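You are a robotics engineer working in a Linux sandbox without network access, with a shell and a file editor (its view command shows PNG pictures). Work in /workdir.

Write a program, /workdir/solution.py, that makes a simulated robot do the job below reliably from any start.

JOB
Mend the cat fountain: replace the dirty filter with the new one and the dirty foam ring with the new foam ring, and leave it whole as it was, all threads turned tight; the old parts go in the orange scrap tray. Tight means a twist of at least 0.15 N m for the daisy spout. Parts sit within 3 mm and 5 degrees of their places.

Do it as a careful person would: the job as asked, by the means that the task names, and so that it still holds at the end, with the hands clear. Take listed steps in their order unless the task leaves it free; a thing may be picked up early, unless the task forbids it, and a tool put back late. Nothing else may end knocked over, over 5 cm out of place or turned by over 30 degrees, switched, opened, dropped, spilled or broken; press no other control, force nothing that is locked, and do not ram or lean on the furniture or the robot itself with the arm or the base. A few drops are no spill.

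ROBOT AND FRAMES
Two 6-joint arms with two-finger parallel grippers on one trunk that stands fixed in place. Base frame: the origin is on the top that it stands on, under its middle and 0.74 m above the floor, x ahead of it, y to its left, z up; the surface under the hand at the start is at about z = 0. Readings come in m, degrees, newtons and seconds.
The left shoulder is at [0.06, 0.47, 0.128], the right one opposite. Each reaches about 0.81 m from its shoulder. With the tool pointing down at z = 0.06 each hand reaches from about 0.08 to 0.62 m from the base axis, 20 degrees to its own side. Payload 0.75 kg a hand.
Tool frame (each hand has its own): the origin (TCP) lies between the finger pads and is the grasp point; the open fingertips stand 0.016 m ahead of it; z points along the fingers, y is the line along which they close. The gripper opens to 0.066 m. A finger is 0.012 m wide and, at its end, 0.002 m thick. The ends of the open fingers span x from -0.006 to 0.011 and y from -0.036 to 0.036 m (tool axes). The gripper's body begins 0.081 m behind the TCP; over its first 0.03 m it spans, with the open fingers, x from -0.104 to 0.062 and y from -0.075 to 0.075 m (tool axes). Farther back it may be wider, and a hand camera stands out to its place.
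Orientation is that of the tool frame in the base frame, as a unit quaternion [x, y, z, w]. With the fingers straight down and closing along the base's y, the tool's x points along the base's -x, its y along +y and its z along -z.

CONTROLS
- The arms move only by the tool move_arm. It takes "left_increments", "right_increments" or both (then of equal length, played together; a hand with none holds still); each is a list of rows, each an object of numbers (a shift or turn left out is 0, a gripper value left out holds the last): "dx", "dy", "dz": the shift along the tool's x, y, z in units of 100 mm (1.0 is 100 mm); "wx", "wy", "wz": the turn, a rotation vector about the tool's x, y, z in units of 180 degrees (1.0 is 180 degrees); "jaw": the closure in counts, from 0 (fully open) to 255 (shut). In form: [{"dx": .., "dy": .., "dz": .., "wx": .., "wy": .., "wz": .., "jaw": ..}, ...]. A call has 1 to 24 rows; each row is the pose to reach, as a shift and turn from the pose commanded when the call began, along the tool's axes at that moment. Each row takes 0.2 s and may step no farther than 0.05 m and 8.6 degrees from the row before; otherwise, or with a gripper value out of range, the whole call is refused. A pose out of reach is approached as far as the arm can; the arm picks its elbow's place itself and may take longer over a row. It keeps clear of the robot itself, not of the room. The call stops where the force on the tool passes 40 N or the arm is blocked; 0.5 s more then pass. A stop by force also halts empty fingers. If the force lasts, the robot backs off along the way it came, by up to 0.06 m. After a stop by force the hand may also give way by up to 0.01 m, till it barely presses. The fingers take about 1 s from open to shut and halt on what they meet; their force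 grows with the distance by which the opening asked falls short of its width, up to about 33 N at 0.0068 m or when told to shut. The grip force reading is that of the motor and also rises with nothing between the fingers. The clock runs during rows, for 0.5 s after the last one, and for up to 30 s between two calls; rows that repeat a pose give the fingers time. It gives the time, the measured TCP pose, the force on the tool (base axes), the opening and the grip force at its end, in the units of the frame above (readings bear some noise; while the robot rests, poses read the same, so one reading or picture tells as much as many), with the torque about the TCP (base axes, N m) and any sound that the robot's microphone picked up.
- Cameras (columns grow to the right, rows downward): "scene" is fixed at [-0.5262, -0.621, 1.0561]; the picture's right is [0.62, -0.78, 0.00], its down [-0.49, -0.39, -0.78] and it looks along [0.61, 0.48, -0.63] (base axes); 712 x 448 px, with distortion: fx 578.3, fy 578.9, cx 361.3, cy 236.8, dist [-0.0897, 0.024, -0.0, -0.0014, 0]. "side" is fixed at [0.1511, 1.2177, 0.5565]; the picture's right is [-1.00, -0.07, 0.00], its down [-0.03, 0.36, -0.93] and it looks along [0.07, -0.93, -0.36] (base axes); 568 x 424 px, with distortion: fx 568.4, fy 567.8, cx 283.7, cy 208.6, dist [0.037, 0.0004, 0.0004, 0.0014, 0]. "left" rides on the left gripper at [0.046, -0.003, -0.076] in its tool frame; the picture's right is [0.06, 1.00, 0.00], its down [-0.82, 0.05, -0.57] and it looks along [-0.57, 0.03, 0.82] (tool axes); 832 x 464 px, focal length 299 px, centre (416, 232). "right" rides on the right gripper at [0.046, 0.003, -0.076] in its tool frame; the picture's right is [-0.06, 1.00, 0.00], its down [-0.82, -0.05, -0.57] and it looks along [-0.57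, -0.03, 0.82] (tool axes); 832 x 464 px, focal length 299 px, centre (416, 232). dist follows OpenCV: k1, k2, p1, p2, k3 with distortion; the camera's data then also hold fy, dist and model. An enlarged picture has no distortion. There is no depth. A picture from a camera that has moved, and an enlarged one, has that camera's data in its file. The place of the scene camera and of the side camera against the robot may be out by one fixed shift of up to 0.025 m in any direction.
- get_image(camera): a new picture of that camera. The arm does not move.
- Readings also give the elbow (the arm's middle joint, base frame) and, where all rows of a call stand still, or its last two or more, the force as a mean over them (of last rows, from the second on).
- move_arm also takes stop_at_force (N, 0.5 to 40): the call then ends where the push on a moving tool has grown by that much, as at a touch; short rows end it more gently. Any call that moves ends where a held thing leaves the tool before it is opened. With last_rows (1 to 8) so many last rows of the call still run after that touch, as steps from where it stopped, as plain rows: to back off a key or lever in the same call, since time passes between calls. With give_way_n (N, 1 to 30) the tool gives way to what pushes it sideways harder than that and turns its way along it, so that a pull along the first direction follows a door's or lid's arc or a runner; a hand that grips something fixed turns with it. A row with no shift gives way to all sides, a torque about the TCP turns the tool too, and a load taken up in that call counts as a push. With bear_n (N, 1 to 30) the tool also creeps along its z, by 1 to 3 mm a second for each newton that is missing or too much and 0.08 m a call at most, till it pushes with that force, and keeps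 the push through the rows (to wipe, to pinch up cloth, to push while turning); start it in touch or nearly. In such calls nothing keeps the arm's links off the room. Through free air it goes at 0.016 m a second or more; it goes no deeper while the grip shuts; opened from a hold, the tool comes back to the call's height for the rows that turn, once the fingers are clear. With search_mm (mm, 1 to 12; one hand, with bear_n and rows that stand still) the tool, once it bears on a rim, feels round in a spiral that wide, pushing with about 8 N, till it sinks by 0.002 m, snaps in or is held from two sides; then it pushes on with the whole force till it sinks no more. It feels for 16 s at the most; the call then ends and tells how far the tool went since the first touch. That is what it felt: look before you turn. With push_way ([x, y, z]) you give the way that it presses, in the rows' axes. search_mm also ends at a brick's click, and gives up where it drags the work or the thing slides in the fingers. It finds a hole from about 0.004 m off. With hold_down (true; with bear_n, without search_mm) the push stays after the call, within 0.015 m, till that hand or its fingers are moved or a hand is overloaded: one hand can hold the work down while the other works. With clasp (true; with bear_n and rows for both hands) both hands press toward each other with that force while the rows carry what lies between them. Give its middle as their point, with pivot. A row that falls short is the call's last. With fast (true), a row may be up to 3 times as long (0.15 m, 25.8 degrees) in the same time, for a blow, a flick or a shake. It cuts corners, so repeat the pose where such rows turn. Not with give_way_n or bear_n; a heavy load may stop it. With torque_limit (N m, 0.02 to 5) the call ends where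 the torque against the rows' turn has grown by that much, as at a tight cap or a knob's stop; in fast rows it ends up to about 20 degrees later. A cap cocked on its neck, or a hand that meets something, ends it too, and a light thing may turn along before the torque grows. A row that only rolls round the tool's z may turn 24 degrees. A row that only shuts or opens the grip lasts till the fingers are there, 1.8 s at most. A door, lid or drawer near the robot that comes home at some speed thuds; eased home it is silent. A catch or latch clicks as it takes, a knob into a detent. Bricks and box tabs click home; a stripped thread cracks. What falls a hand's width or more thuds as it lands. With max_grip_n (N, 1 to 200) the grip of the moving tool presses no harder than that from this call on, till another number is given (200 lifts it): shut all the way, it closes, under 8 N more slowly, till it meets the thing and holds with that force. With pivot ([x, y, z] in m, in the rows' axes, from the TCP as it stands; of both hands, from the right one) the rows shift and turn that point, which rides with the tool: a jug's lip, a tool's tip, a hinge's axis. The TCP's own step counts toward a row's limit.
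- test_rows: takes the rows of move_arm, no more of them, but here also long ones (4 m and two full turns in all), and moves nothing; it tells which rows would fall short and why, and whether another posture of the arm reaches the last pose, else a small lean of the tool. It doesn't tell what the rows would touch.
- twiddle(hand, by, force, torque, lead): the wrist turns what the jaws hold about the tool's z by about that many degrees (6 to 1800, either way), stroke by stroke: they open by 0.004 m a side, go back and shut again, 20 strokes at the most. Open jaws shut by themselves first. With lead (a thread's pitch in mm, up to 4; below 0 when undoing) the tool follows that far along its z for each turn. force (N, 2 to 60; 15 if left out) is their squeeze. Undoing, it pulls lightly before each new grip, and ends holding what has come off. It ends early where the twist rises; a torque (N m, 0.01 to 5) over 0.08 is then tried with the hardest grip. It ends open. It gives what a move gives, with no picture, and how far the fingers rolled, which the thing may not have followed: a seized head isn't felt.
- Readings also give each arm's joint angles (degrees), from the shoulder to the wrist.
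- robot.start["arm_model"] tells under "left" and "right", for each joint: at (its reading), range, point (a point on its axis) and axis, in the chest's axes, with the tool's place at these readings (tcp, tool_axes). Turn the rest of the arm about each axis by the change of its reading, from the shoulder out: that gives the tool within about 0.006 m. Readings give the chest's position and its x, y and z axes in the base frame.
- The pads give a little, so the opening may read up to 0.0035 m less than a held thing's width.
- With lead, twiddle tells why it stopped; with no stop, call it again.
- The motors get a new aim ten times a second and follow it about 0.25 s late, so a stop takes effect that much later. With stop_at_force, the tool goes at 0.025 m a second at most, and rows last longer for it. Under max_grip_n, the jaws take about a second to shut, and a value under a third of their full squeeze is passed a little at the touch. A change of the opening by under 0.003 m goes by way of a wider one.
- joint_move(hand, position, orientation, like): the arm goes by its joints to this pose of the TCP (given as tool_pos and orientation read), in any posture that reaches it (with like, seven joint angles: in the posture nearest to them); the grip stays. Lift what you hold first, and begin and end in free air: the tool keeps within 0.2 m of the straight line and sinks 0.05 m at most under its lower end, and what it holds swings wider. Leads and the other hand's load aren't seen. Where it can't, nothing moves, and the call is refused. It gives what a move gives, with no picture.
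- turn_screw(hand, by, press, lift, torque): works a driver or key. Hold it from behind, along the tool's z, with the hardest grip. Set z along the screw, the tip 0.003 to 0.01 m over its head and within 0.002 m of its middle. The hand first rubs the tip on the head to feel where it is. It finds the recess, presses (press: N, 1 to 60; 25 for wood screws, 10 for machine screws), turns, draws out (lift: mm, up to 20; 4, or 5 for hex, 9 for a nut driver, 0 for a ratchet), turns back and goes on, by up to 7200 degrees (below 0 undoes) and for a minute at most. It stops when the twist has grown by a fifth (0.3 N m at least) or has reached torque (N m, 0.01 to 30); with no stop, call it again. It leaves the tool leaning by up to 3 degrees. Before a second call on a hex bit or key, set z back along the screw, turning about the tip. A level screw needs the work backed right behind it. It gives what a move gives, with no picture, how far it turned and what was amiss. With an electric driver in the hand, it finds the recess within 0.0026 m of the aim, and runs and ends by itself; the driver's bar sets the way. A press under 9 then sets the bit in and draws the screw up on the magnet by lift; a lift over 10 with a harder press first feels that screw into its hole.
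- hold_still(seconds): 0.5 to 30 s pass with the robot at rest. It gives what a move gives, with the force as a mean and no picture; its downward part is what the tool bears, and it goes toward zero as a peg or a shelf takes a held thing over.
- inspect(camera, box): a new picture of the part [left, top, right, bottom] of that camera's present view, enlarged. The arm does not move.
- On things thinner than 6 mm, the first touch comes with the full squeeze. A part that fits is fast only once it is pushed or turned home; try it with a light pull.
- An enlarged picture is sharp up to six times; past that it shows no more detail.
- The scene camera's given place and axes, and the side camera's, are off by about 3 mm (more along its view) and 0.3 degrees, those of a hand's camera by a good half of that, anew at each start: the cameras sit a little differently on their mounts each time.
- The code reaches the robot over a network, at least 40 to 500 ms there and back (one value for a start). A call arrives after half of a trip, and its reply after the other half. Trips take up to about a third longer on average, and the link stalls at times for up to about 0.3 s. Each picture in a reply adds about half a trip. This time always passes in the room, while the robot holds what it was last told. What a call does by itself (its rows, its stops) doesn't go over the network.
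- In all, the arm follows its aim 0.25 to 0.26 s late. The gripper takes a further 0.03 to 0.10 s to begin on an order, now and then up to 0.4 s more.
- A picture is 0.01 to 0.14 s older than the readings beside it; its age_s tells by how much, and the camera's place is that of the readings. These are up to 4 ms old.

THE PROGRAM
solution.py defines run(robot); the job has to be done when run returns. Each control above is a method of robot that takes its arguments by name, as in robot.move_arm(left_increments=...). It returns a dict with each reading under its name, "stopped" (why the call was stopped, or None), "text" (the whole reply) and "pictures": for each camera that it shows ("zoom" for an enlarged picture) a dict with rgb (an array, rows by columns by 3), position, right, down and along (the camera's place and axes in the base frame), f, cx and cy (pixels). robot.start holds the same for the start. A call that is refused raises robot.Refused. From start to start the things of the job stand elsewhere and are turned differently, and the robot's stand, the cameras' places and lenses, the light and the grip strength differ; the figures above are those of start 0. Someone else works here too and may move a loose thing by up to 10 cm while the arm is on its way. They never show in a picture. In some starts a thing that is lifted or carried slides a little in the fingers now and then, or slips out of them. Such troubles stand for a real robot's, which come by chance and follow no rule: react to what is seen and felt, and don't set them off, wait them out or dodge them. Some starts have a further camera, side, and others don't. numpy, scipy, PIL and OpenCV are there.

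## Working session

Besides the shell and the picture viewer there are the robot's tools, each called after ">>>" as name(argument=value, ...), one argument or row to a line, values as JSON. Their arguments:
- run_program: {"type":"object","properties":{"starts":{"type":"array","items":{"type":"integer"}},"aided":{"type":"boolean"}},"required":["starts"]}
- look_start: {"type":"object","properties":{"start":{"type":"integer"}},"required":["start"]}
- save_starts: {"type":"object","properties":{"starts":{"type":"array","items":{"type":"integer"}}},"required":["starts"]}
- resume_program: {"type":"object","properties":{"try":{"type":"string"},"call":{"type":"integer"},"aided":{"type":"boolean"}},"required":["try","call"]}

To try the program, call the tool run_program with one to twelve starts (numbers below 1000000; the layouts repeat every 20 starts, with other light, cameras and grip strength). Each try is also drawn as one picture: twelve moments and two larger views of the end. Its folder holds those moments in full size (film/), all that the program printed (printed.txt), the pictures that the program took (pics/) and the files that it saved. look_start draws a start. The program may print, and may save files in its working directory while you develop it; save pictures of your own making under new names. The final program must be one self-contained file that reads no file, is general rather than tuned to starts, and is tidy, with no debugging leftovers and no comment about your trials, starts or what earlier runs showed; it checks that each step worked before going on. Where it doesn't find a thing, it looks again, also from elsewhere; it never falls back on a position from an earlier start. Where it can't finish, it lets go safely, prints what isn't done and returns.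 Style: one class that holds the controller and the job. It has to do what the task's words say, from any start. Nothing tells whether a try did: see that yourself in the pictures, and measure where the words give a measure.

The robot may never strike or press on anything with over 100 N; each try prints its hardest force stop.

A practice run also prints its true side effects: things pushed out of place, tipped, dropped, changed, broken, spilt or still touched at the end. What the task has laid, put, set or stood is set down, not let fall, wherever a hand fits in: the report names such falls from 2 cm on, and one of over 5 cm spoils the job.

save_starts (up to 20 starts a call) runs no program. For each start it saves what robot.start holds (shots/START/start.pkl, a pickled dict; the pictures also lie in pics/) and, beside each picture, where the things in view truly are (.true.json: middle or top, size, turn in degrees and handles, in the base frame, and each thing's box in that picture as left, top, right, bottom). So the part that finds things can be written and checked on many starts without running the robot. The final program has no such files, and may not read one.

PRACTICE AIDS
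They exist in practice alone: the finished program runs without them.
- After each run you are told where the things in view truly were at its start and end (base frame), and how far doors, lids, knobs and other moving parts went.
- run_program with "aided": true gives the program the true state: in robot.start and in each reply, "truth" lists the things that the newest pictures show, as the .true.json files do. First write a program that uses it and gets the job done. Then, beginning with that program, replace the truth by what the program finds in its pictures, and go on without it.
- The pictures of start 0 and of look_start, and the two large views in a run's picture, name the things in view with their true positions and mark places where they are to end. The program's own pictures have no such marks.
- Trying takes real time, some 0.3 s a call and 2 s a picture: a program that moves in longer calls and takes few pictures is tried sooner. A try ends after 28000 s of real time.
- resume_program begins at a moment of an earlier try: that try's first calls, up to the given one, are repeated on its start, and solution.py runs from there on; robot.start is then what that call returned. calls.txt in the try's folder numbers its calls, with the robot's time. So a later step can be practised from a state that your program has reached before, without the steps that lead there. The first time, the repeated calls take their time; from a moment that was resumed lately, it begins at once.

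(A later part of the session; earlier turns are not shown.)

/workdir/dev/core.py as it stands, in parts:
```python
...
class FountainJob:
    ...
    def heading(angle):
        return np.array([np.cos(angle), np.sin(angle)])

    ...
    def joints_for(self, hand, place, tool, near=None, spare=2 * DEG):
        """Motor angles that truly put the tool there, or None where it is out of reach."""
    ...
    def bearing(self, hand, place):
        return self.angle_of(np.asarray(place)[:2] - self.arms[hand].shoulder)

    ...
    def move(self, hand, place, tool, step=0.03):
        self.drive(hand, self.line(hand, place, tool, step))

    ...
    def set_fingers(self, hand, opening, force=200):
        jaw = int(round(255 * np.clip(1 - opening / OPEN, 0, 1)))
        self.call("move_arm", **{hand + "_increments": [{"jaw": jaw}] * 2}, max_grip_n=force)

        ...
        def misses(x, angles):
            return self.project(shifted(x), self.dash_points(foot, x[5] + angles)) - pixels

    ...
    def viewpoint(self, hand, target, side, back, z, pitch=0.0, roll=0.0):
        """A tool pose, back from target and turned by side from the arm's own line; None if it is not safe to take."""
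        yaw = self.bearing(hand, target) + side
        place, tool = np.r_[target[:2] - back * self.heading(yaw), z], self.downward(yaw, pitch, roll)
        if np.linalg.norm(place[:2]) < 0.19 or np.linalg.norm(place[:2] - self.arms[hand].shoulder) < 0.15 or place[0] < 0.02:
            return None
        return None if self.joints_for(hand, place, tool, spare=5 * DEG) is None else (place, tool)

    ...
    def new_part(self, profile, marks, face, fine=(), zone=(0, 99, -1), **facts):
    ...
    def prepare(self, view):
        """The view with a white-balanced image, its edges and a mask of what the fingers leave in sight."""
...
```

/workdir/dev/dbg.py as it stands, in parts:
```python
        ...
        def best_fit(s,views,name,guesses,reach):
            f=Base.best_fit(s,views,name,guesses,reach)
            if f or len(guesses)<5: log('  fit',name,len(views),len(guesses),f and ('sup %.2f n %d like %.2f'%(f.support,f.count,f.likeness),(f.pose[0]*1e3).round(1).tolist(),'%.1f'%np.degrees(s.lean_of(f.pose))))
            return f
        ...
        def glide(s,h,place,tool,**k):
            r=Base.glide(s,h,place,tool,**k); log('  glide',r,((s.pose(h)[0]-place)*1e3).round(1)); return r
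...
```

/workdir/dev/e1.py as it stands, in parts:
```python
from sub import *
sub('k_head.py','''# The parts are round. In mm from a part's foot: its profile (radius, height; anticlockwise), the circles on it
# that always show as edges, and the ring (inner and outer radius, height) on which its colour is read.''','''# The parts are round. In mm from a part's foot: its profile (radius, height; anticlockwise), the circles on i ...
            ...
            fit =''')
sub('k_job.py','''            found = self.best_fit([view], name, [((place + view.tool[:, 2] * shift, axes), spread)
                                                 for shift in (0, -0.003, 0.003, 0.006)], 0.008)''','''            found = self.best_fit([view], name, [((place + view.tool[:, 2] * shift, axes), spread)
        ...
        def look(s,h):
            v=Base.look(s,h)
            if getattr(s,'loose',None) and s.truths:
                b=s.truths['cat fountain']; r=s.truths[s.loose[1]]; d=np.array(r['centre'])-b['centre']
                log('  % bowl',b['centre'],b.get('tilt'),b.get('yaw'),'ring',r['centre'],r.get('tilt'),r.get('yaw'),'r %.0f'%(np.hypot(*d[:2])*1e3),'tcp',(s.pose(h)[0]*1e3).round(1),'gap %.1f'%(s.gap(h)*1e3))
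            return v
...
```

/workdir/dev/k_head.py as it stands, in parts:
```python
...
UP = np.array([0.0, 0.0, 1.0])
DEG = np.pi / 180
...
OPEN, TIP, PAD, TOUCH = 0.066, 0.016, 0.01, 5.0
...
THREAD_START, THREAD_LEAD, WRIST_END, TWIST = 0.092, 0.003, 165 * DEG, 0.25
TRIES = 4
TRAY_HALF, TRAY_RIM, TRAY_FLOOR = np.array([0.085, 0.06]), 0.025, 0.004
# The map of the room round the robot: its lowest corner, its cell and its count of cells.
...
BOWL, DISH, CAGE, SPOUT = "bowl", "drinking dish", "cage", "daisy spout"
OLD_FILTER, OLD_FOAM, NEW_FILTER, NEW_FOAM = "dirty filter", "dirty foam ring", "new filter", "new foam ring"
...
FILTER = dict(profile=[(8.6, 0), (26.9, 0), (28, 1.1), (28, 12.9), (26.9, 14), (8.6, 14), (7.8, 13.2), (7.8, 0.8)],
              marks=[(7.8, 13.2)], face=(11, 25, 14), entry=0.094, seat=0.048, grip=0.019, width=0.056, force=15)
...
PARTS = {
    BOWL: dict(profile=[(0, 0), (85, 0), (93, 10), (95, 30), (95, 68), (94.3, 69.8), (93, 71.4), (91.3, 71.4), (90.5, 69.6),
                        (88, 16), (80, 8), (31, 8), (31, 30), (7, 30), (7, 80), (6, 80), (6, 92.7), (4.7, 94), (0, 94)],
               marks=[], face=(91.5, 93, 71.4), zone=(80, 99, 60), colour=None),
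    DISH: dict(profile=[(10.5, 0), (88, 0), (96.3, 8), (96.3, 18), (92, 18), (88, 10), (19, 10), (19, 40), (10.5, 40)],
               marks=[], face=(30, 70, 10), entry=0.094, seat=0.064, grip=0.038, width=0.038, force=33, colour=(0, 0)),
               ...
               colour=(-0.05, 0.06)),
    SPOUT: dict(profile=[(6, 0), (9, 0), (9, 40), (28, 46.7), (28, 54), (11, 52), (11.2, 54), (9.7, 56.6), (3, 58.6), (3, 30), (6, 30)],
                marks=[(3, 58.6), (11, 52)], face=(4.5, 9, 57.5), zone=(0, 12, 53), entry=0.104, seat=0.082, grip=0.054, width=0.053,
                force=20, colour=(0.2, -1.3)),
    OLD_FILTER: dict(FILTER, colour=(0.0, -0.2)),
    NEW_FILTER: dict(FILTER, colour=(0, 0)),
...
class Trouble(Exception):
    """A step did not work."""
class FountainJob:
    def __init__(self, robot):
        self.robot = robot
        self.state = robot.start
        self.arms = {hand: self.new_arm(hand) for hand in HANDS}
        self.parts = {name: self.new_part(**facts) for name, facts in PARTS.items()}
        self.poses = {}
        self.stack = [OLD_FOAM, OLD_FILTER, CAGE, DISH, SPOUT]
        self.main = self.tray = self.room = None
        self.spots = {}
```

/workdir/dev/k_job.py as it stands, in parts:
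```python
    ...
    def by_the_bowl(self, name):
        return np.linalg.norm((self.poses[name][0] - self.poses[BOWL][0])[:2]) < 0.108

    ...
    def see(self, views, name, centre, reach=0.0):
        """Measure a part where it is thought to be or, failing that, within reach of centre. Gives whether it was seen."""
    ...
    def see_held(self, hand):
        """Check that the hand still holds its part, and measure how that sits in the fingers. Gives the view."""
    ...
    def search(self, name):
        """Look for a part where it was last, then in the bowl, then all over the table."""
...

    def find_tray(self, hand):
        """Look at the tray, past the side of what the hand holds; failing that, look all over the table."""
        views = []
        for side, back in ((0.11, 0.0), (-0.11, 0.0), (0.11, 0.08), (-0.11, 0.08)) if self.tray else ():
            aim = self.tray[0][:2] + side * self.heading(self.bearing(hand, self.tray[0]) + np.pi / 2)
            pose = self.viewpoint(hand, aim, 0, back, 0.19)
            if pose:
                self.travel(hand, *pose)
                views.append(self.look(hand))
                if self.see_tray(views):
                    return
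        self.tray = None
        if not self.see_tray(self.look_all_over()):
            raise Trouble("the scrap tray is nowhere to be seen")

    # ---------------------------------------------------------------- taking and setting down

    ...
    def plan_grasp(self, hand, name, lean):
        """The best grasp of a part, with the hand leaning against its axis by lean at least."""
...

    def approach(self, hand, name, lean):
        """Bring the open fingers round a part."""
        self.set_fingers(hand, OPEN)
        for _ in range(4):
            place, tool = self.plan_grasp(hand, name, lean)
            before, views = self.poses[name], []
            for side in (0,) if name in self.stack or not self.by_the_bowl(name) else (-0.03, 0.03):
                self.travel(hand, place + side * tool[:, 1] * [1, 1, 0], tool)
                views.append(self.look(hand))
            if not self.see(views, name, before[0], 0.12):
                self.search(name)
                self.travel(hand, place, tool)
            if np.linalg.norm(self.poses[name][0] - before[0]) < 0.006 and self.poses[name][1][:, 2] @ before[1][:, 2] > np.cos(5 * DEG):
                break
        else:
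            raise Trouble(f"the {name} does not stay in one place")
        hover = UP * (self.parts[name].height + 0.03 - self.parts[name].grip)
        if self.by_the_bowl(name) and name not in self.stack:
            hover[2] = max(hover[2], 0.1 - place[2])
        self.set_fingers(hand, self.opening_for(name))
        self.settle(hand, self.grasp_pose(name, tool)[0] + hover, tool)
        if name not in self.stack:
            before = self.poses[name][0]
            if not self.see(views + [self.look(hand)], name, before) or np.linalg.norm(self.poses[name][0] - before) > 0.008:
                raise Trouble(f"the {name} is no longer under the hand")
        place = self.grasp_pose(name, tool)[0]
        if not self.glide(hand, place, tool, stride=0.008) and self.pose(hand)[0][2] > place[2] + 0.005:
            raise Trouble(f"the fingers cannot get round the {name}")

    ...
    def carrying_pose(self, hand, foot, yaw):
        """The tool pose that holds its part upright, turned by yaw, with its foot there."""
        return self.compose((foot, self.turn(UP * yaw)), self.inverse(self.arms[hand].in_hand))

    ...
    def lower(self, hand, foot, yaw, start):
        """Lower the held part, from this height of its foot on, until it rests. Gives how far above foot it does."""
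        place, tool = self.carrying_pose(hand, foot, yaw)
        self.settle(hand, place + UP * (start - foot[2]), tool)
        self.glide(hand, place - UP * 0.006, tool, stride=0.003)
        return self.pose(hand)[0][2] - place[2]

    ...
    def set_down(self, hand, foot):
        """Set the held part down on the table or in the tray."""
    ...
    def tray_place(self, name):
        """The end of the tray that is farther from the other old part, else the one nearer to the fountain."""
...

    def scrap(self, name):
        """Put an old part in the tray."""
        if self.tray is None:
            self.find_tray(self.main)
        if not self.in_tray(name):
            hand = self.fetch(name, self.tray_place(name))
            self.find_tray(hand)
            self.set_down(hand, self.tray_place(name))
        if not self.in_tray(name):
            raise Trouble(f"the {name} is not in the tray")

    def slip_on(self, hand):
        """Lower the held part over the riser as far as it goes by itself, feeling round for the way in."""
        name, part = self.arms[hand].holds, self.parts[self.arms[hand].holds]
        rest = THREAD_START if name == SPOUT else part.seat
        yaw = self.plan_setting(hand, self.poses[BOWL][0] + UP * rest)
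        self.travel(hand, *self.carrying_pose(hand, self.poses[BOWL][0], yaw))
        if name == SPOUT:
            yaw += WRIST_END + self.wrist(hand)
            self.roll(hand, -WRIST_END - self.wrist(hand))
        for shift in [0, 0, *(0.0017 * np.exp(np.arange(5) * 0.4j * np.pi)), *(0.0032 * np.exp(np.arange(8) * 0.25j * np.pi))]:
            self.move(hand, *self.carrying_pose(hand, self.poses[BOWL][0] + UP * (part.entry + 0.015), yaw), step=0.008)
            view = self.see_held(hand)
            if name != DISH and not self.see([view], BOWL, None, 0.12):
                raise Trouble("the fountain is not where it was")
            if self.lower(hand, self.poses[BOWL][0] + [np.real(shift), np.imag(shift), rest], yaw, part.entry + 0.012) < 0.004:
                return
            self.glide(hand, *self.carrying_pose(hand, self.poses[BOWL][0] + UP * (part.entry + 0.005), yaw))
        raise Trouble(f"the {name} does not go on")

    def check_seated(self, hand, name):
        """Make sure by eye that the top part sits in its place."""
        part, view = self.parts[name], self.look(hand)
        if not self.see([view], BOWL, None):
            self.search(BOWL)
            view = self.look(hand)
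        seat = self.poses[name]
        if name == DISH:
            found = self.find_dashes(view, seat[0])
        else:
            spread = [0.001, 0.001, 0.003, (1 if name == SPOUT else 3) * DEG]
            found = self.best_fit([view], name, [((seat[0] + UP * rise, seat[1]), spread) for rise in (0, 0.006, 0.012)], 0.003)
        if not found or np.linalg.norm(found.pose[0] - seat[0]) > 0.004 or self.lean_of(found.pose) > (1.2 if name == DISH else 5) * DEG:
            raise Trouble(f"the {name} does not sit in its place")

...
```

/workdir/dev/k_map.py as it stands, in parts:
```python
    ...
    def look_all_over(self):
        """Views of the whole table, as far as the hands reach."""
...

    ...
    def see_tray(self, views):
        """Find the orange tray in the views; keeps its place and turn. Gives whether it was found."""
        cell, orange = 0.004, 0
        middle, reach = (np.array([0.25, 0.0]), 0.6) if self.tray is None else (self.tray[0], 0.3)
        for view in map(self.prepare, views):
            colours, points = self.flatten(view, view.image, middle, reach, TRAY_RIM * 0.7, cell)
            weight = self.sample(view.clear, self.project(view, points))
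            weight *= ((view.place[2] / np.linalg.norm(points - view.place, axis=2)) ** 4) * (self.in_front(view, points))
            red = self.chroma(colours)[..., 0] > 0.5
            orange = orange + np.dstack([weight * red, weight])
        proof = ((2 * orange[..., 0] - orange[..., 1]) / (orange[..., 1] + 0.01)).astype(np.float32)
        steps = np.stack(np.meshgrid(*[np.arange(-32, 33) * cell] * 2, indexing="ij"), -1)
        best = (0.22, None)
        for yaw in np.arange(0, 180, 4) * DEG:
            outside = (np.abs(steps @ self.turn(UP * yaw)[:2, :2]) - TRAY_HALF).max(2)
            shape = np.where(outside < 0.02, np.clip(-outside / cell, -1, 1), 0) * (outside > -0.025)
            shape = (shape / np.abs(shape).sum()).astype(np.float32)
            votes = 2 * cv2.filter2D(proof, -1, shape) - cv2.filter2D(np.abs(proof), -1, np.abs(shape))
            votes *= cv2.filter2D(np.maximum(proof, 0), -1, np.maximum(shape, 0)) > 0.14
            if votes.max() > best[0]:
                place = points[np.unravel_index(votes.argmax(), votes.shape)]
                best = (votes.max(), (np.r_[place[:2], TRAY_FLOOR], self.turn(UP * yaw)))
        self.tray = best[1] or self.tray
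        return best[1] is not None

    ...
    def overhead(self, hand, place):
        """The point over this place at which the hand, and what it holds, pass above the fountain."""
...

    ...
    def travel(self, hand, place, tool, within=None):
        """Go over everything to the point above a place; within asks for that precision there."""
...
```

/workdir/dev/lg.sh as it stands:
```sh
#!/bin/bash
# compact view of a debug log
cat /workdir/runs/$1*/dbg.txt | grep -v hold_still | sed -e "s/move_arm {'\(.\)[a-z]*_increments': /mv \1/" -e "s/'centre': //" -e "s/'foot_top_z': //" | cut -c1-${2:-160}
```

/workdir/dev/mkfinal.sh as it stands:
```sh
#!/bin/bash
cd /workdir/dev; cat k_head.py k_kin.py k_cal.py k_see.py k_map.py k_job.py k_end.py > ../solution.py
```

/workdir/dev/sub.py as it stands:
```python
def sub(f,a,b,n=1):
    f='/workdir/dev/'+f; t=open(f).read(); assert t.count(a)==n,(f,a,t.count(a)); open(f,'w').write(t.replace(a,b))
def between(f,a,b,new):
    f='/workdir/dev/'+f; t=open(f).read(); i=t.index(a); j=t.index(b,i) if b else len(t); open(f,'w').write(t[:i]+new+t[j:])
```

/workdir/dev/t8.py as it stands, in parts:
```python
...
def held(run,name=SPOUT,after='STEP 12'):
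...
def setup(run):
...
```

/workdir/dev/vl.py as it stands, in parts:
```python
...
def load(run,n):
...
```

```bash
cd /workdir/dev; ./lg.sh 025_start107 175 | grep -B16 -A22 'TROUBLE' | cut -c1-150 | head -60
```

```text
  dashes (15, [308.5, 499.1, 0.2], '0.2')
  ~ see True drinking dish [308.5 499.    0. ] lean 0.0 err [ 3.5 -3.   0. ] true tilt 0 yaw -130.0
#545 t=811 mv l2, 'max_grip_n': 200} p [309.9 496.2 136.9] tilt [ 0.7 -0.8] yaw 7 F [-5.7, -1.2, -1.5] Mz 0.03 gap 49.7 0.0 
#546 t=814 mv l13} p [308.4 495.6  72. ] tilt [ 0.7 -0.9] yaw 7 F [0.6, 1.6, -1.7] Mz 0.0 gap 49.7 0.0 
#547 t=816 mv l8} p [308.2 498.7  71.3] tilt [ 0.1 -0.2] yaw 6 F [0.6, 1.2, -1.2] Mz 0.01 gap 49.7 0.1 
#549 look left
  dashes (11, [308.6, 498.8, 0.2], '0.2')
  ~ see True drinking dish [308.6 498.7   0. ] lean 0.0 err [ 3.6 -3.3  0. ] true tilt 0 yaw -130.0
#550 t=820 mv l2} p [309.1 498.6  63.6] tilt [ 0.2 -0.1] yaw 6 F [1.3, 0.8, 5.8] Mz 0.01 gap 49.7 0.1 
#551 t=821 mv l2} p [307.5 498.3  56.2] tilt [ 0.  -0.2] yaw 6 F [0.2, 0.4, 5.9] Mz -0.01 gap 49.7 0.1 
#552 t=822 mv l2} p [309.3 498.1  48.6] tilt [ 0.2 -0.2] yaw 6 F [2.2, 0.1, 6.4] Mz 0.06 gap 49.7 0.1 
#553 t=823 mv l2} p [308.2 498.8  41.8] tilt [ 0.  -0.1] yaw 6 F [2.3, 0.9, 5.8] Mz 0.1 gap 49.7 0.1 
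#554 t=824 mv l1} p [308.8 499.1  37.4] tilt [-0.2  0.4] yaw 7 F [2.1, -0.4, 7.0] Mz 0.01 gap 49.7 0.0 
  glide True [ 0.2  0.4 -0.6]
#555 t=825 mv l2, 'max_grip_n': 33} p [308.5 499.   36.9] tilt [-0.3  0.4] yaw 7 F [-2.8, 1.3, 5.0] Mz 0.01 gap 38.1 30.8 
#556 t=828 mv l8} p [309.2 499.6 147. ] tilt [0.4 0.4] yaw 7 F [3.2, -0.2, 4.9] Mz 0.01 gap 0.0 24.3 {'stopped': 'stopped in row 8 (left hand): the he
@ TROUBLE in pick #556 Trouble('the left hand met something (stopped in row 8 (left hand): the held thing left the tool; the commanded pose is now the
@ RETRY
#557 t=829 mv l2, 'max_grip_n': 200} p [309.1 499.6 146.9] tilt [0.3 0.3] yaw 7 F [0.1, 0.5, 1.3] Mz -0.01 gap 11.9 0.0 
#558 t=831 mv l2, 'max_grip_n': 200} p [309.  499.7 146.8] tilt [0.3 0.3] yaw 7 F [1.0, -0.1, 1.2] Mz 0.02 gap 66.1 0.1 
> search drinking dish t=831
#559 t=833 mv l5} p [260.1 494.9 189.5] tilt [-7.6 -0.6] yaw 7 F [2.3, -0.2, -6.7] Mz -0.04 gap 66.1 0.1 
#561 look left
  dashes (22, [310.2, 497.5, 0.0], '0.3')
  ~ see True drinking dish [310.2 497.5   0. ] lean 0.0 err [ 3.2 -3.5  0. ] true tilt 0 yaw -126.0
#563 look left
  fit bowl 1 1 None
  ~ see False bowl [194.4 108.3   0. ] lean 0.0 err [-1.6 -1.7  0. ] true tilt 0 yaw -130.0
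> search bowl t=836
#564 t=840 mv l16} p [179.9 155.  183.8] tilt [-2.3  8.3] yaw -69 F [-3.7, 11.2, -4.6] Mz 0.05 gap 66.1 0.1 
#566 look left
  fit bowl 1 1 ('sup 0.94 n 86 like 1.00', [194.1, 108.5, 0.4], '0.1')
  ~ see True bowl [194.1 108.5   0. ] lean 0.0 err [-1.9 -1.5  0. ] true tilt 0 yaw -130.0
> pick left drinking dish t=841
> approach left drinking dish t=841
#567 t=843 mv l2, 'max_grip_n': 200} p [180.  154.5 184.1] tilt [-2.3  8.3] yaw -69 F [-2.7, 9.8, -4.1] Mz 0.08 gap 66.1 0.1 
  easiest left drinking dish [310. 497.  38.] yaw 6 z [ 0.  0. -1.] crowd 0.00
#568 t=847 mv l15} p [309.4 499.4 131.8] tilt [-0.2  0.4] yaw 6 F [-10.5, -2.4, -1.9] Mz 0.0 gap 66.1 0.0 
#570 look left
```

```bash
cd /workdir/dev; cp k_job.py k_job_v1.py; cp k_map.py k_map_v1.py; cat > /tmp/e.py <<'EOF'
import sys; sys.path.insert(0,'/workdir/dev')
from sub import *
between('k_head.py',"    SPOUT: dict(","    OLD_FILTER: dict(FILTER",'''    SPOUT: dict(profile=[(6, 0), (9, 0), (9, 40), (28, 47.5), (28, 55), (10.6, 53.95), (10.8, 55.95), (9.4, 58.55), (2.9, 60.55),
                         (2.9, 30), (6, 30)],
                marks=[(2.9, 60.55), (10.6, 53.95)], face=(4.5, 9, 59.4), zone=(0, 12, 54.5), entry=0.104, seat=0.082, grip=0.054,
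                width=0.053, force=33, colour=(0.2, -1.3)),
''')
sub('k_head.py',"TRIES = 4\n","""TRIES = 6
# Where a part is tried on the riser, one after another, as shifts along the tool's x and y.
FEELING = np.array([(0, 0), (0, 0), (-1.3, 0), (1.3, 0), (0, 0), (0, 1.3), (0, -1.3), (-1.2, 1.2), (0, 0), (1.2, -1.2), (-1.2, -1.2),
                    (1.2, 1.2), (-2.6, 0), (2.6, 0), (0, 2.6), (0, -2.6), (-2, 2), (2, -2), (-2, -2), (2, 2)]) / 1000
""")
sub('k_head.py',"        self.spots = {}\n","        self.spots = {}\n        self.misses = dict.fromkeys(PARTS, 0)\n")
between('k_job.py',"        for shift in [0, 0,","    def check_seated",'''        for _ in range(4 if name == SPOUT else 8):
            self.move(hand, *self.carrying_pose(hand, self.poses[BOWL][0] + UP * (part.entry + 0.015), yaw), step=0.008)
            view = self.see_held(hand)
            if name != DISH and not self.see([view], BOWL, None, 0.12):
                raise Trouble("the fountain is not where it was")
            shift = view.tool[:2, :2] @ FEELING[self.misses[name] % len(FEELING)]
            if self.lower(hand, self.poses[BOWL][0] + np.r_[shift, rest], yaw, part.entry + 0.012) < 0.004:
                return
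            self.misses[name] += 1
            self.glide(hand, *self.carrying_pose(hand, self.poses[BOWL][0] + UP * (part.entry + 0.005), yaw))
        raise Trouble(f"the {name} does not go on")

''')
sub('k_job.py',"tool, stride=0.003)\n        return self.pose","tool, stride=0.002 if self.arms[hand].holds == SPOUT else 0.003)\n        return self.pose")
between('k_job.py',"    def find_tray","    # ---------------------------------------------------------------- taking",'''    def tray_views(self, hand):
        """Views of the tray from either side, past what the hand holds."""
        for side in (0.09, -0.09):
            aim = self.tray[0][:2] + side * self.heading(self.bearing(hand, self.tray[0]) + np.pi / 2)
            poses = (self.viewpoint(hand, aim, 0, back, z, pitch * DEG)
                     for back, z, pitch in ((0.05, 0.26, 0), (0.0, 0.26, 12), (0.09, 0.23, -10), (0.14, 0.2, -20)))
            pose = next(filter(None, poses), None)
            if pose:
                self.travel(hand, *pose)
                yield self.look(hand)

    def find_tray(self, hand):
        """Look at the tray until two measures agree; where it is not seen, look all over the table."""
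        for _ in range(4):
            before = self.tray
            if before is None or not self.see_tray(list(self.tray_views(hand))):
                self.tray = None
                if not self.see_tray(self.look_all_over()):
                    break
            elif np.linalg.norm(self.tray[0] - before[0]) < 0.02:
                return
        raise Trouble("the scrap tray is nowhere to be seen")

''')
sub('k_map.py',"        cell, orange = 0.004, 0\n","        cell, orange = 0.004, None\n")
sub('k_map.py',"orange = orange + np.dstack([weight * red, weight])\n","orange = np.dstack([weight * red, weight]) + (0 if orange is None else orange)\n        if orange is None:\n            return False\n")
sub('k_map.py',"            if votes.max() > best[0]:","""            if self.tray is not None and abs(self.heading(yaw) @ self.tray[1][:2, 0]) > np.cos(5 * DEG):
                votes *= 1 + 0.1 * np.exp(-0.5 * (np.linalg.norm((points - middle)[..., :2], axis=2) / 0.008) ** 2)
            if votes.max() > best[0]:""")
sub('k_job.py',"""            self.set_down(hand, self.tray_place(name))
""","""            self.set_down(hand, self.tray_place(name))
            self.find_tray(hand)
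""")
between('k_job.py',"    def approach","        hover = UP",'''    def view_grasp(self, hand, name, place, tool):
        """Measure a part, and the bowl if that is in the way, from over the grasp. Gives the views."""
        crowded, views = name not in self.stack and self.by_the_bowl(name), []
        for side in (-0.03, 0.03) if crowded else (0,):
            aside = self.overhead(hand, place + side * tool[:, 1] * [1, 1, 0])
            self.travel(hand, place if self.joints_for(hand, aside, tool) is None else aside, tool)
            views.append(self.look(hand))
        if crowded and not self.see(views, BOWL, None, 0.04):
            self.search(BOWL)
        if not self.see(views, name, self.poses[name][0], 0.12):
            self.search(name)
        self.travel(hand, place, tool)
        return views

    def approach(self, hand, name, lean):
        """Bring the open fingers round a part."""
        self.set_fingers(hand, OPEN)
        for _ in range(4):
            (place, tool), (foot, axes), bowl = self.plan_grasp(hand, name, lean), self.poses[name], self.poses[BOWL][0]
            views = self.view_grasp(hand, name, place, tool)
            if (np.linalg.norm([self.poses[name][0] - foot, self.poses[BOWL][0] - bowl], axis=1).max() < 0.006
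                    and self.poses[name][1][:, 2] @ axes[:, 2] > np.cos(5 * DEG)):
                break
        else:
            raise Trouble(f"the {name} does not stay in one place")
''')
EOF
python /tmp/e.py; cat > t12.py <<'EOF'
from t8 import *
cases=pickle.load(open('spout_cases.pkl','rb')); S={r:setup(r) for r in {c[0] for c in cases}}
out=[]
for r,n,p in cases:
    s=S[r]; v=s.prepare(load(r,n)); f=s.best_fit([v],SPOUT,[(p,[.002,.002,.002,.3*DEG])],.008)
    out.append(np.r_[f.support,f.likeness,f.count,v.tool.T@(f.pose[0]-p[0])*1e3])
out=np.array(out); print(out.mean(0).round(2),out.std(0).round(2),out.min(0).round(2))
EOF
python t12.py
```

```text
[ 0.85  0.91 46.17  0.07  0.14  1.02] [0.03 0.04 0.38 0.18 0.27 0.12] [ 0.78  0.81 46.   -0.22 -0.56  0.8 ]
```

```bash
cd /workdir/dev; cat > t12.py <<'EOF'
from t8 import *
cases=pickle.load(open('spout_cases.pkl','rb')); S={r:setup(r) for r in {c[0] for c in cases}}
V=[S[r].prepare(load(r,n)) for r,n,p in cases]
for d in (0.65,0,-0.4,-0.8):
  z=lambda a:a+d
  P=S[cases[0][0]].new_part(**dict(PARTS[SPOUT],profile=[(6,0),(9,0),(9,40),(28,47),(28,54),(10.6,z(53.3)),(10.8,z(55.3)),(9.4,z(57.9)),(2.9,z(59.9)),(2.9,30),(6,30)],marks=[(2.9,z(59.9)),(10.6,z(53.3))],face=(4.5,9,z(58.8)),zone=(0,12,z(53.8))))
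  out=[]
  for (r,n,p),v in zip(cases,V):
    s=S[r]; s.parts[SPOUT]=P; f=s.best_fit([v],SPOUT,[(p,[.002,.002,.002,.3*DEG])],.008)
    out.append(np.r_[f.support,f.likeness,f.count,v.tool.T@(f.pose[0]-p[0])*1e3])
  out=np.array(out); print(d,out.mean(0).round(2),out.std(0).round(2))
EOF
python t12.py
```

```text
0.65 [ 0.85  0.9  46.17  0.07  0.14  1.02] [0.03 0.04 0.38 0.18 0.27 0.11]
0 [ 0.86  0.91 46.14 -0.03  0.15  0.56] [0.03 0.04 0.35 0.17 0.27 0.1 ]
-0.4 [ 0.86  0.91 46.14 -0.1   0.15  0.3 ] [0.03 0.04 0.35 0.17 0.27 0.1 ]
-0.8 [ 0.87  0.91 46.14 -0.17  0.16  0.02] [0.03 0.04 0.35 0.17 0.27 0.1 ]
```

```bash
cd /workdir/dev; cat > /tmp/e.py <<'EOF'
import sys; sys.path.insert(0,'/workdir/dev')
from sub import *
between('k_head.py',"    SPOUT: dict(","    OLD_FILTER: dict(FILTER",'''    SPOUT: dict(profile=[(6, 0), (9, 0), (9, 40), (28, 47), (28, 54), (10.6, 52.8), (10.8, 54.8), (9.4, 57.4), (2.9, 59.4),
                         (2.9, 30), (6, 30)],
                marks=[(2.9, 59.4), (10.6, 52.8)], face=(4.5, 9, 58.3), zone=(0, 12, 53.3), entry=0.104, seat=0.082, grip=0.054,
                width=0.053, force=33, colour=(0.2, -1.3)),
''')
EOF
python /tmp/e.py; cat > t12.py <<'EOF'
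from t8 import *
cases=pickle.load(open('spout_cases.pkl','rb')); S={r:setup(r) for r in {c[0] for c in cases}}
V=[S[r].prepare(load(r,n)) for r,n,p in cases]
old=dict(PARTS[SPOUT],profile=[(6, 0), (9, 0), (9, 40), (28, 46.7), (28, 54), (11, 52), (11.2, 54), (9.7, 56.6), (3, 58.6), (3, 30), (6, 30)],marks=[(3, 58.6), (11, 52)], face=(4.5, 9, 57.5), zone=(0, 12, 53))
for M in (old,PARTS[SPOUT]):
  P=S[cases[0][0]].new_part(**M)
  out=[]
  for (r,n,p),v in zip(cases,V):
    s=S[r]; s.parts[SPOUT]=P; f=s.best_fit([v],SPOUT,[(p,[.002,.002,.002,.3*DEG])],.008)
    out.append(np.r_[f.support,f.likeness,f.count,v.tool.T@(f.pose[0]-p[0])*1e3])
  out=np.array(out); print(out.mean(0).round(2),out.std(0).round(2))
  out=[]
  for run in S:
    s=S[run]; s.parts[SPOUT]=P
    try: H=held(run)
    except ValueError: continue
    n,p,tt=H[0]; v=s.prepare(load(run,n)); f=s.best_fit([v],SPOUT,[((p,np.eye(3)),[.002,.002,.002,.3*DEG])],.008)
    out.append(np.r_[f.support,v.tool.T@(f.pose[0]-p)*1e3])
  out=np.array(out); print(' held',out.mean(0).round(2),out.std(0).round(2))
EOF
python t12.py
```

```text
[ 0.84  0.92 50.89 -1.29  0.22  1.22] [0.03 0.04 0.57 0.18 0.28 0.13]
 held [ 0.88 -0.18  0.01 -0.07] [0.01 0.27 0.18 0.17]
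[ 0.86  0.91 46.14 -0.12  0.16  0.22] [0.03 0.04 0.35 0.17 0.27 0.09]
 held [ 0.88  0.97 -0.07 -0.9 ] [0.02 0.27 0.21 0.2 ]
```

```bash
cd /workdir/dev; for r in 116 117; do ./lg.sh 025_start$r 190 | grep -E -B7 -A14 '@ LOOSE' | grep -vE 'look|fit' | cut -c1-170 | head -44; echo; done; cat x14.py; cat xw.py
```

```text
#449 t=801 mv l2} p [199.3 111.2  55.6] tilt [3.5 4.9] yaw -54 F [1.0, -1.8, 4.4] Mz 0.07 gap 65.6 0.1 
#450 t=802 mv l2} p [199.2 111.9  46.5] tilt [3.4 4.9] yaw -54 F [0.6, -1.7, 4.8] Mz 0.03 gap 65.6 0.0 
#451 t=804 mv l2} p [198.8 112.   39.6] tilt [3.5 5. ] yaw -54 F [0.1, -3.6, 5.8] Mz 0.05 gap 65.6 0.0 
#452 t=805 mv l2} p [199.1 111.8  31.6] tilt [3.5 5. ] yaw -54 F [-0.2, -2.1, 5.5] Mz 0.07 gap 65.6 0.1 
#453 t=806 mv l1} p [199.1 111.7  27.4] tilt [3.4 5.1] yaw -54 F [-1.4, 0.8, 3.5] Mz 0.0 gap 65.6 0.0 
  glide True [-0.1 -0.2 -0.4]
#454 t=808 mv l2, 'max_grip_n': 15} p [199.7 112.9  24.4] tilt [3.4 5.3] yaw -54 F [-1.4, -2.4, -0.2] Mz -0.06 gap 51.7 14.3 
@ LOOSE new foam ring #454
#455 t=810 mv l1} p [201.1 113.1  25.9] tilt [3.  5.5] yaw -54 F [0.2, -3.2, 0.5] Mz -0.07 gap 50.9 14.9 
  glide True [ 1.4  0.2 -0.5]
  % bowl [0.261, 0.173, 0.047] 0 -45.0 ring [0.225, 0.091, 0.017] 7 -68.0 r 90 tcp [198.2 110.1  29.4] gap 11.7
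@ TROUBLE in pick #458 Trouble("the new foam ring does not come off the bowl's wall")
@ RETRY
#459 t=820 mv l2, 'max_grip_n': 200} p [200.4 110.7  30. ] tilt [3.2 4.9] yaw -54 F [-2.0, 2.4, -4.4] Mz 0.06 gap 23.5 0.1 
#460 t=822 mv l8} p [200.5 109.7 136.4] tilt [3.2 4.8] yaw -54 F [-0.1, 1.7, -7.1] Mz -0.05 gap 23.5 0.2 
#461 t=824 mv l2, 'max_grip_n': 200} p [200.3 109.4 137.7] tilt [3.2 4.6] yaw -54 F [2.0, -4.6, -4.1] Mz -0.03 gap 66.2 0.1 
> search new foam ring t=824
#462 t=826 mv l6} p [181.2 153.9 191.7] tilt [-2.7  7. ] yaw -69 F [0.2, -1.4, -6.9] Mz 0.0 gap 66.2 0.1 
--
#484 t=866 mv l2} p [230.9  88.6  55.3] tilt [-7.5 11.7] yaw -6 F [1.3, -2.4, 4.7] Mz -0.01 gap 66.2 0.2 
#485 t=868 mv l2} p [230.9  88.4  47. ] tilt [-7.5 11.7] yaw -6 F [1.6, -2.5, 4.6] Mz 0.01 gap 66.2 0.1 
#486 t=869 mv l2} p [231.   89.3  39.7] tilt [-7.5 11.7] yaw -6 F [0.1, -3.0, 4.7] Mz 0.0 gap 66.2 0.1 
#487 t=870 mv l2} p [231.2  89.1  30.9] tilt [-7.6 11.9] yaw -6 F [-2.5, 3.3, 3.7] Mz 0.07 gap 66.2 0.0 
#488 t=871 mv l1} p [231.4  89.4  27.3] tilt [-7.5 11.6] yaw -6 F [2.2, -3.0, 4.6] Mz -0.04 gap 66.2 0.1 
  glide True [ 0.5  0.3 -0.9]
#489 t=873 mv l2, 'max_grip_n': 15} p [230.   89.2  25. ] tilt [-7.6 11.7] yaw -6 F [1.7, -4.1, 0.2] Mz 0.11 gap 52.7 13.7 
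@ LOOSE new foam ring #489
#490 t=874 mv l1} p [229.7  89.3  25.8] tilt [-7.7 11.8] yaw -6 F [-0.7, 3.1, -3.6] Mz 0.13 gap 52.5 15.5 
#491 t=876 mv l1} p [230.6  89.1  27.5] tilt [-7.6 11.7] yaw -6 F [5.1, -8.5, 0.4] Mz 0.2 gap 52.5 15.5 
  glide True [ 0.6 -0.1  0.5]
  % bowl [0.264, 0.17, 0.047] 0 -53.0 ring [0.218, 0.094, 0.017] 7 -75.0 r 89 tcp [231.5  90.2  31.5] gap 51.4
#495 t=885 mv l1} p [234.4  90.2  31.8] tilt [-7.1 11.5] yaw -6 F [-1.8, 11.4, -3.3] Mz 0.13 gap 38.7 5.2 
#496 t=886 mv l1} p [232.3  88.9  30.8] tilt [-7.4 11.4] yaw -7 F [3.8, -2.5, 4.5] Mz -0.29 gap 23.0 8.9 
#497 t=887 mv l1} p [229.3  88.4  29.6] tilt [-7.7 11.5] yaw -6 F [3.9, -4.8, 7.6] Mz -0.17 gap 13.4 13.9 
  glide True [-0.7 -0.8  0.6]
  % bowl [0.245, 0.177, 0.047] 0 -57.0 ring [0.193, 0.104, 0.017] 7 -80.0 r 90 tcp [229.2  88.5  29.6] gap 13.4
@ TROUBLE in pick #500 Trouble("the new foam ring does not come off the bowl's wall")
@ RETRY
#501 t=897 mv l2, 'max_grip_n': 200} p [229.   89.4  28. ] tilt [-7.7 11.8] yaw -6 F [1.1, -0.4, 2.7] Mz 0.01 gap 25.5 0.2 

  ~ see True new filter [220.1 211.   64.2] lean 6.3 err [ 3.1 -2.   4.2] true tilt 7 yaw -84.0
#472 t=732 mv l2} p [218.2 208.4 101.8] tilt [ 6.3 -3.6] yaw -103 F [0.4, -1.2, 7.0] Mz 0.05 gap 64.0 0.3 
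#473 t=733 mv l2} p [217.1 209.6  94.2] tilt [ 6.2 -3.6] yaw -103 F [0.2, -1.8, 7.6] Mz 0.06 gap 64.0 0.0 
#474 t=734 mv l2} p [218.6 210.2  86.1] tilt [ 6.3 -3.5] yaw -103 F [0.0, -1.1, 5.9] Mz 0.05 gap 64.0 0.0 
#475 t=735 mv l1} p [217.4 210.7  82.6] tilt [ 6.5 -3.6] yaw -103 F [2.3, -2.2, 6.5] Mz 0.05 gap 64.0 0.0 
  glide True [-0.3  0.4 -0.6]
#476 t=736 mv l2, 'max_grip_n': 15} p [218.  211.1  81.6] tilt [ 6.4 -3.7] yaw -103 F [2.4, 0.2, 2.1] Mz -0.13 gap 54.4 12.5 
@ LOOSE new filter #476
#477 t=737 mv l1} p [217.9 211.5  82. ] tilt [ 6.1 -3.6] yaw -103 F [1.7, -3.3, -15.2] Mz -0.02 gap 54.4 12.1 
#478 t=738 mv l1} p [216.8 210.7  85.8] tilt [ 6.3 -3.9] yaw -103 F [0.5, -3.2, -7.0] Mz 0.17 gap 52.8 8.7 
  glide True [-1.2 -0.4  2.2]
  % bowl [0.293, 0.138, 0.047] 0 -14.0 ring [0.21, 0.178, 0.077] 0 -69.0 r 92 tcp [219.  209.1  91.1] gap 0.2
@ TROUBLE in pick #481 Trouble("the new filter does not come off the bowl's wall")
@ RETRY
#482 t=747 mv l2, 'max_grip_n': 200} p [218.9 209.1  91.1] tilt [ 7.1 -4.8] yaw -103 F [-1.9, 1.1, -0.1] Mz -0.03 gap 11.9 0.0 
#483 t=749 mv l5} p [219.  209.  134.8] tilt [ 7.5 -5.2] yaw -103 F [0.7, -0.4, -8.7] Mz -0.01 gap 11.9 0.1 
#484 t=751 mv l2, 'max_grip_n': 200} p [219.  208.9 135.1] tilt [ 7.4 -5.4] yaw -103 F [-1.7, 3.3, -1.2] Mz 0.01 gap 65.5 0.0 
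> search new filter t=751
#485 t=755 mv l12} p [192.4 251.  191. ] tilt [-3.7  6.2] yaw -59 F [-0.3, 0.5, -6.9] Mz -0.07 gap 65.5 0.1 

def resumed(robot):
    import glob,pickle
    t=robot.start['time_s']
    for f in open('/workdir/dev/resume.txt').read().split('\n'):
        if f.strip():
            f=f.split()
            if abs(pickle.load(open(f[0],'rb'))['state']['time_s']-t)<8: return Dbg(robot,f[0]),f[1:]
    raise SystemError('no checkpoint for %s'%t)
def rep(s,h,name,tag):
    s.call('get_image',camera=h); b=s.truths['cat fountain']; r=s.truths[name]; d=np.array(r['centre'])-b['centre']
    log('@ ',tag,'bowl',b['centre'],b.get('tilt'),b.get('yaw'),'ring',r['centre'],r.get('tilt'),r.get('yaw'),'rel r %.0f z %.0f'%(np.hypot(*d[:2])*1e3,d[2]*1e3+47),'tcp',(s.pose(h)[0]*1e3).round(1),'F',s.state[h+'_ft_force'],'M',s.state[h+'_moment'],'gap %.1f'%(s.gap(h)*1e3))
def run(robot):
    s,_=resumed(robot); h='left'; n=NEW_FOAM
    s.approach(h,n,0); rep(s,h,n,'open')
    s.set_fingers(h,0); rep(s,h,n,'shut')
    p,R=s.pose(h)
    try:
        for k in (2,4,6,8):
            s.glide(h,p+UP*k*0.001,R,stride=0.002); rep(s,h,n,f'up {k}')
        for k in range(3):
            s.call('hold_still',seconds=8); rep(s,h,n,'held')
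        for ax in (0,1,2):
            for a in (8,-8,8,-8,0):
                s.move(h,p+UP*0.008,R@s.turn(np.eye(3)[ax]*a*DEG)); rep(s,h,n,f'wiggle {ax} {a}')
        for k in (12,16,20):
            s.glide(h,p+UP*k*0.001,R,stride=0.002); rep(s,h,n,f'up {k}')
    except Trouble as e: log('@',e)
def resumed(robot):
    import glob,pickle
    t=robot.start['time_s']
    for f in open('/workdir/dev/resume.txt').read().split('\n'):
        if f.strip():
            f=f.split()
            if abs(pickle.load(open(f[0],'rb'))['state']['time_s']-t)<8: return Dbg(robot,f[0]),f[1:]
    raise SystemError('no checkpoint for %s'%t)
def rep(s,h,name,tag):
    s.call('get_image',camera=h); b=s.truths['cat fountain']; r=s.truths[name]; d=np.array(r['centre'])-b['centre']
    log('@ ',tag,'bowl',b['centre'],b.get('tilt'),b.get('yaw'),'ring',r['centre'],r.get('tilt'),r.get('yaw'),'rel r %.0f z %.0f'%(np.hypot(*d[:2])*1e3,d[2]*1e3+47),'tcp',(s.pose(h)[0]*1e3).round(1),'F',s.state[h+'_ft_force'],'M',s.state[h+'_moment'],'gap %.1f'%(s.gap(h)*1e3))
```

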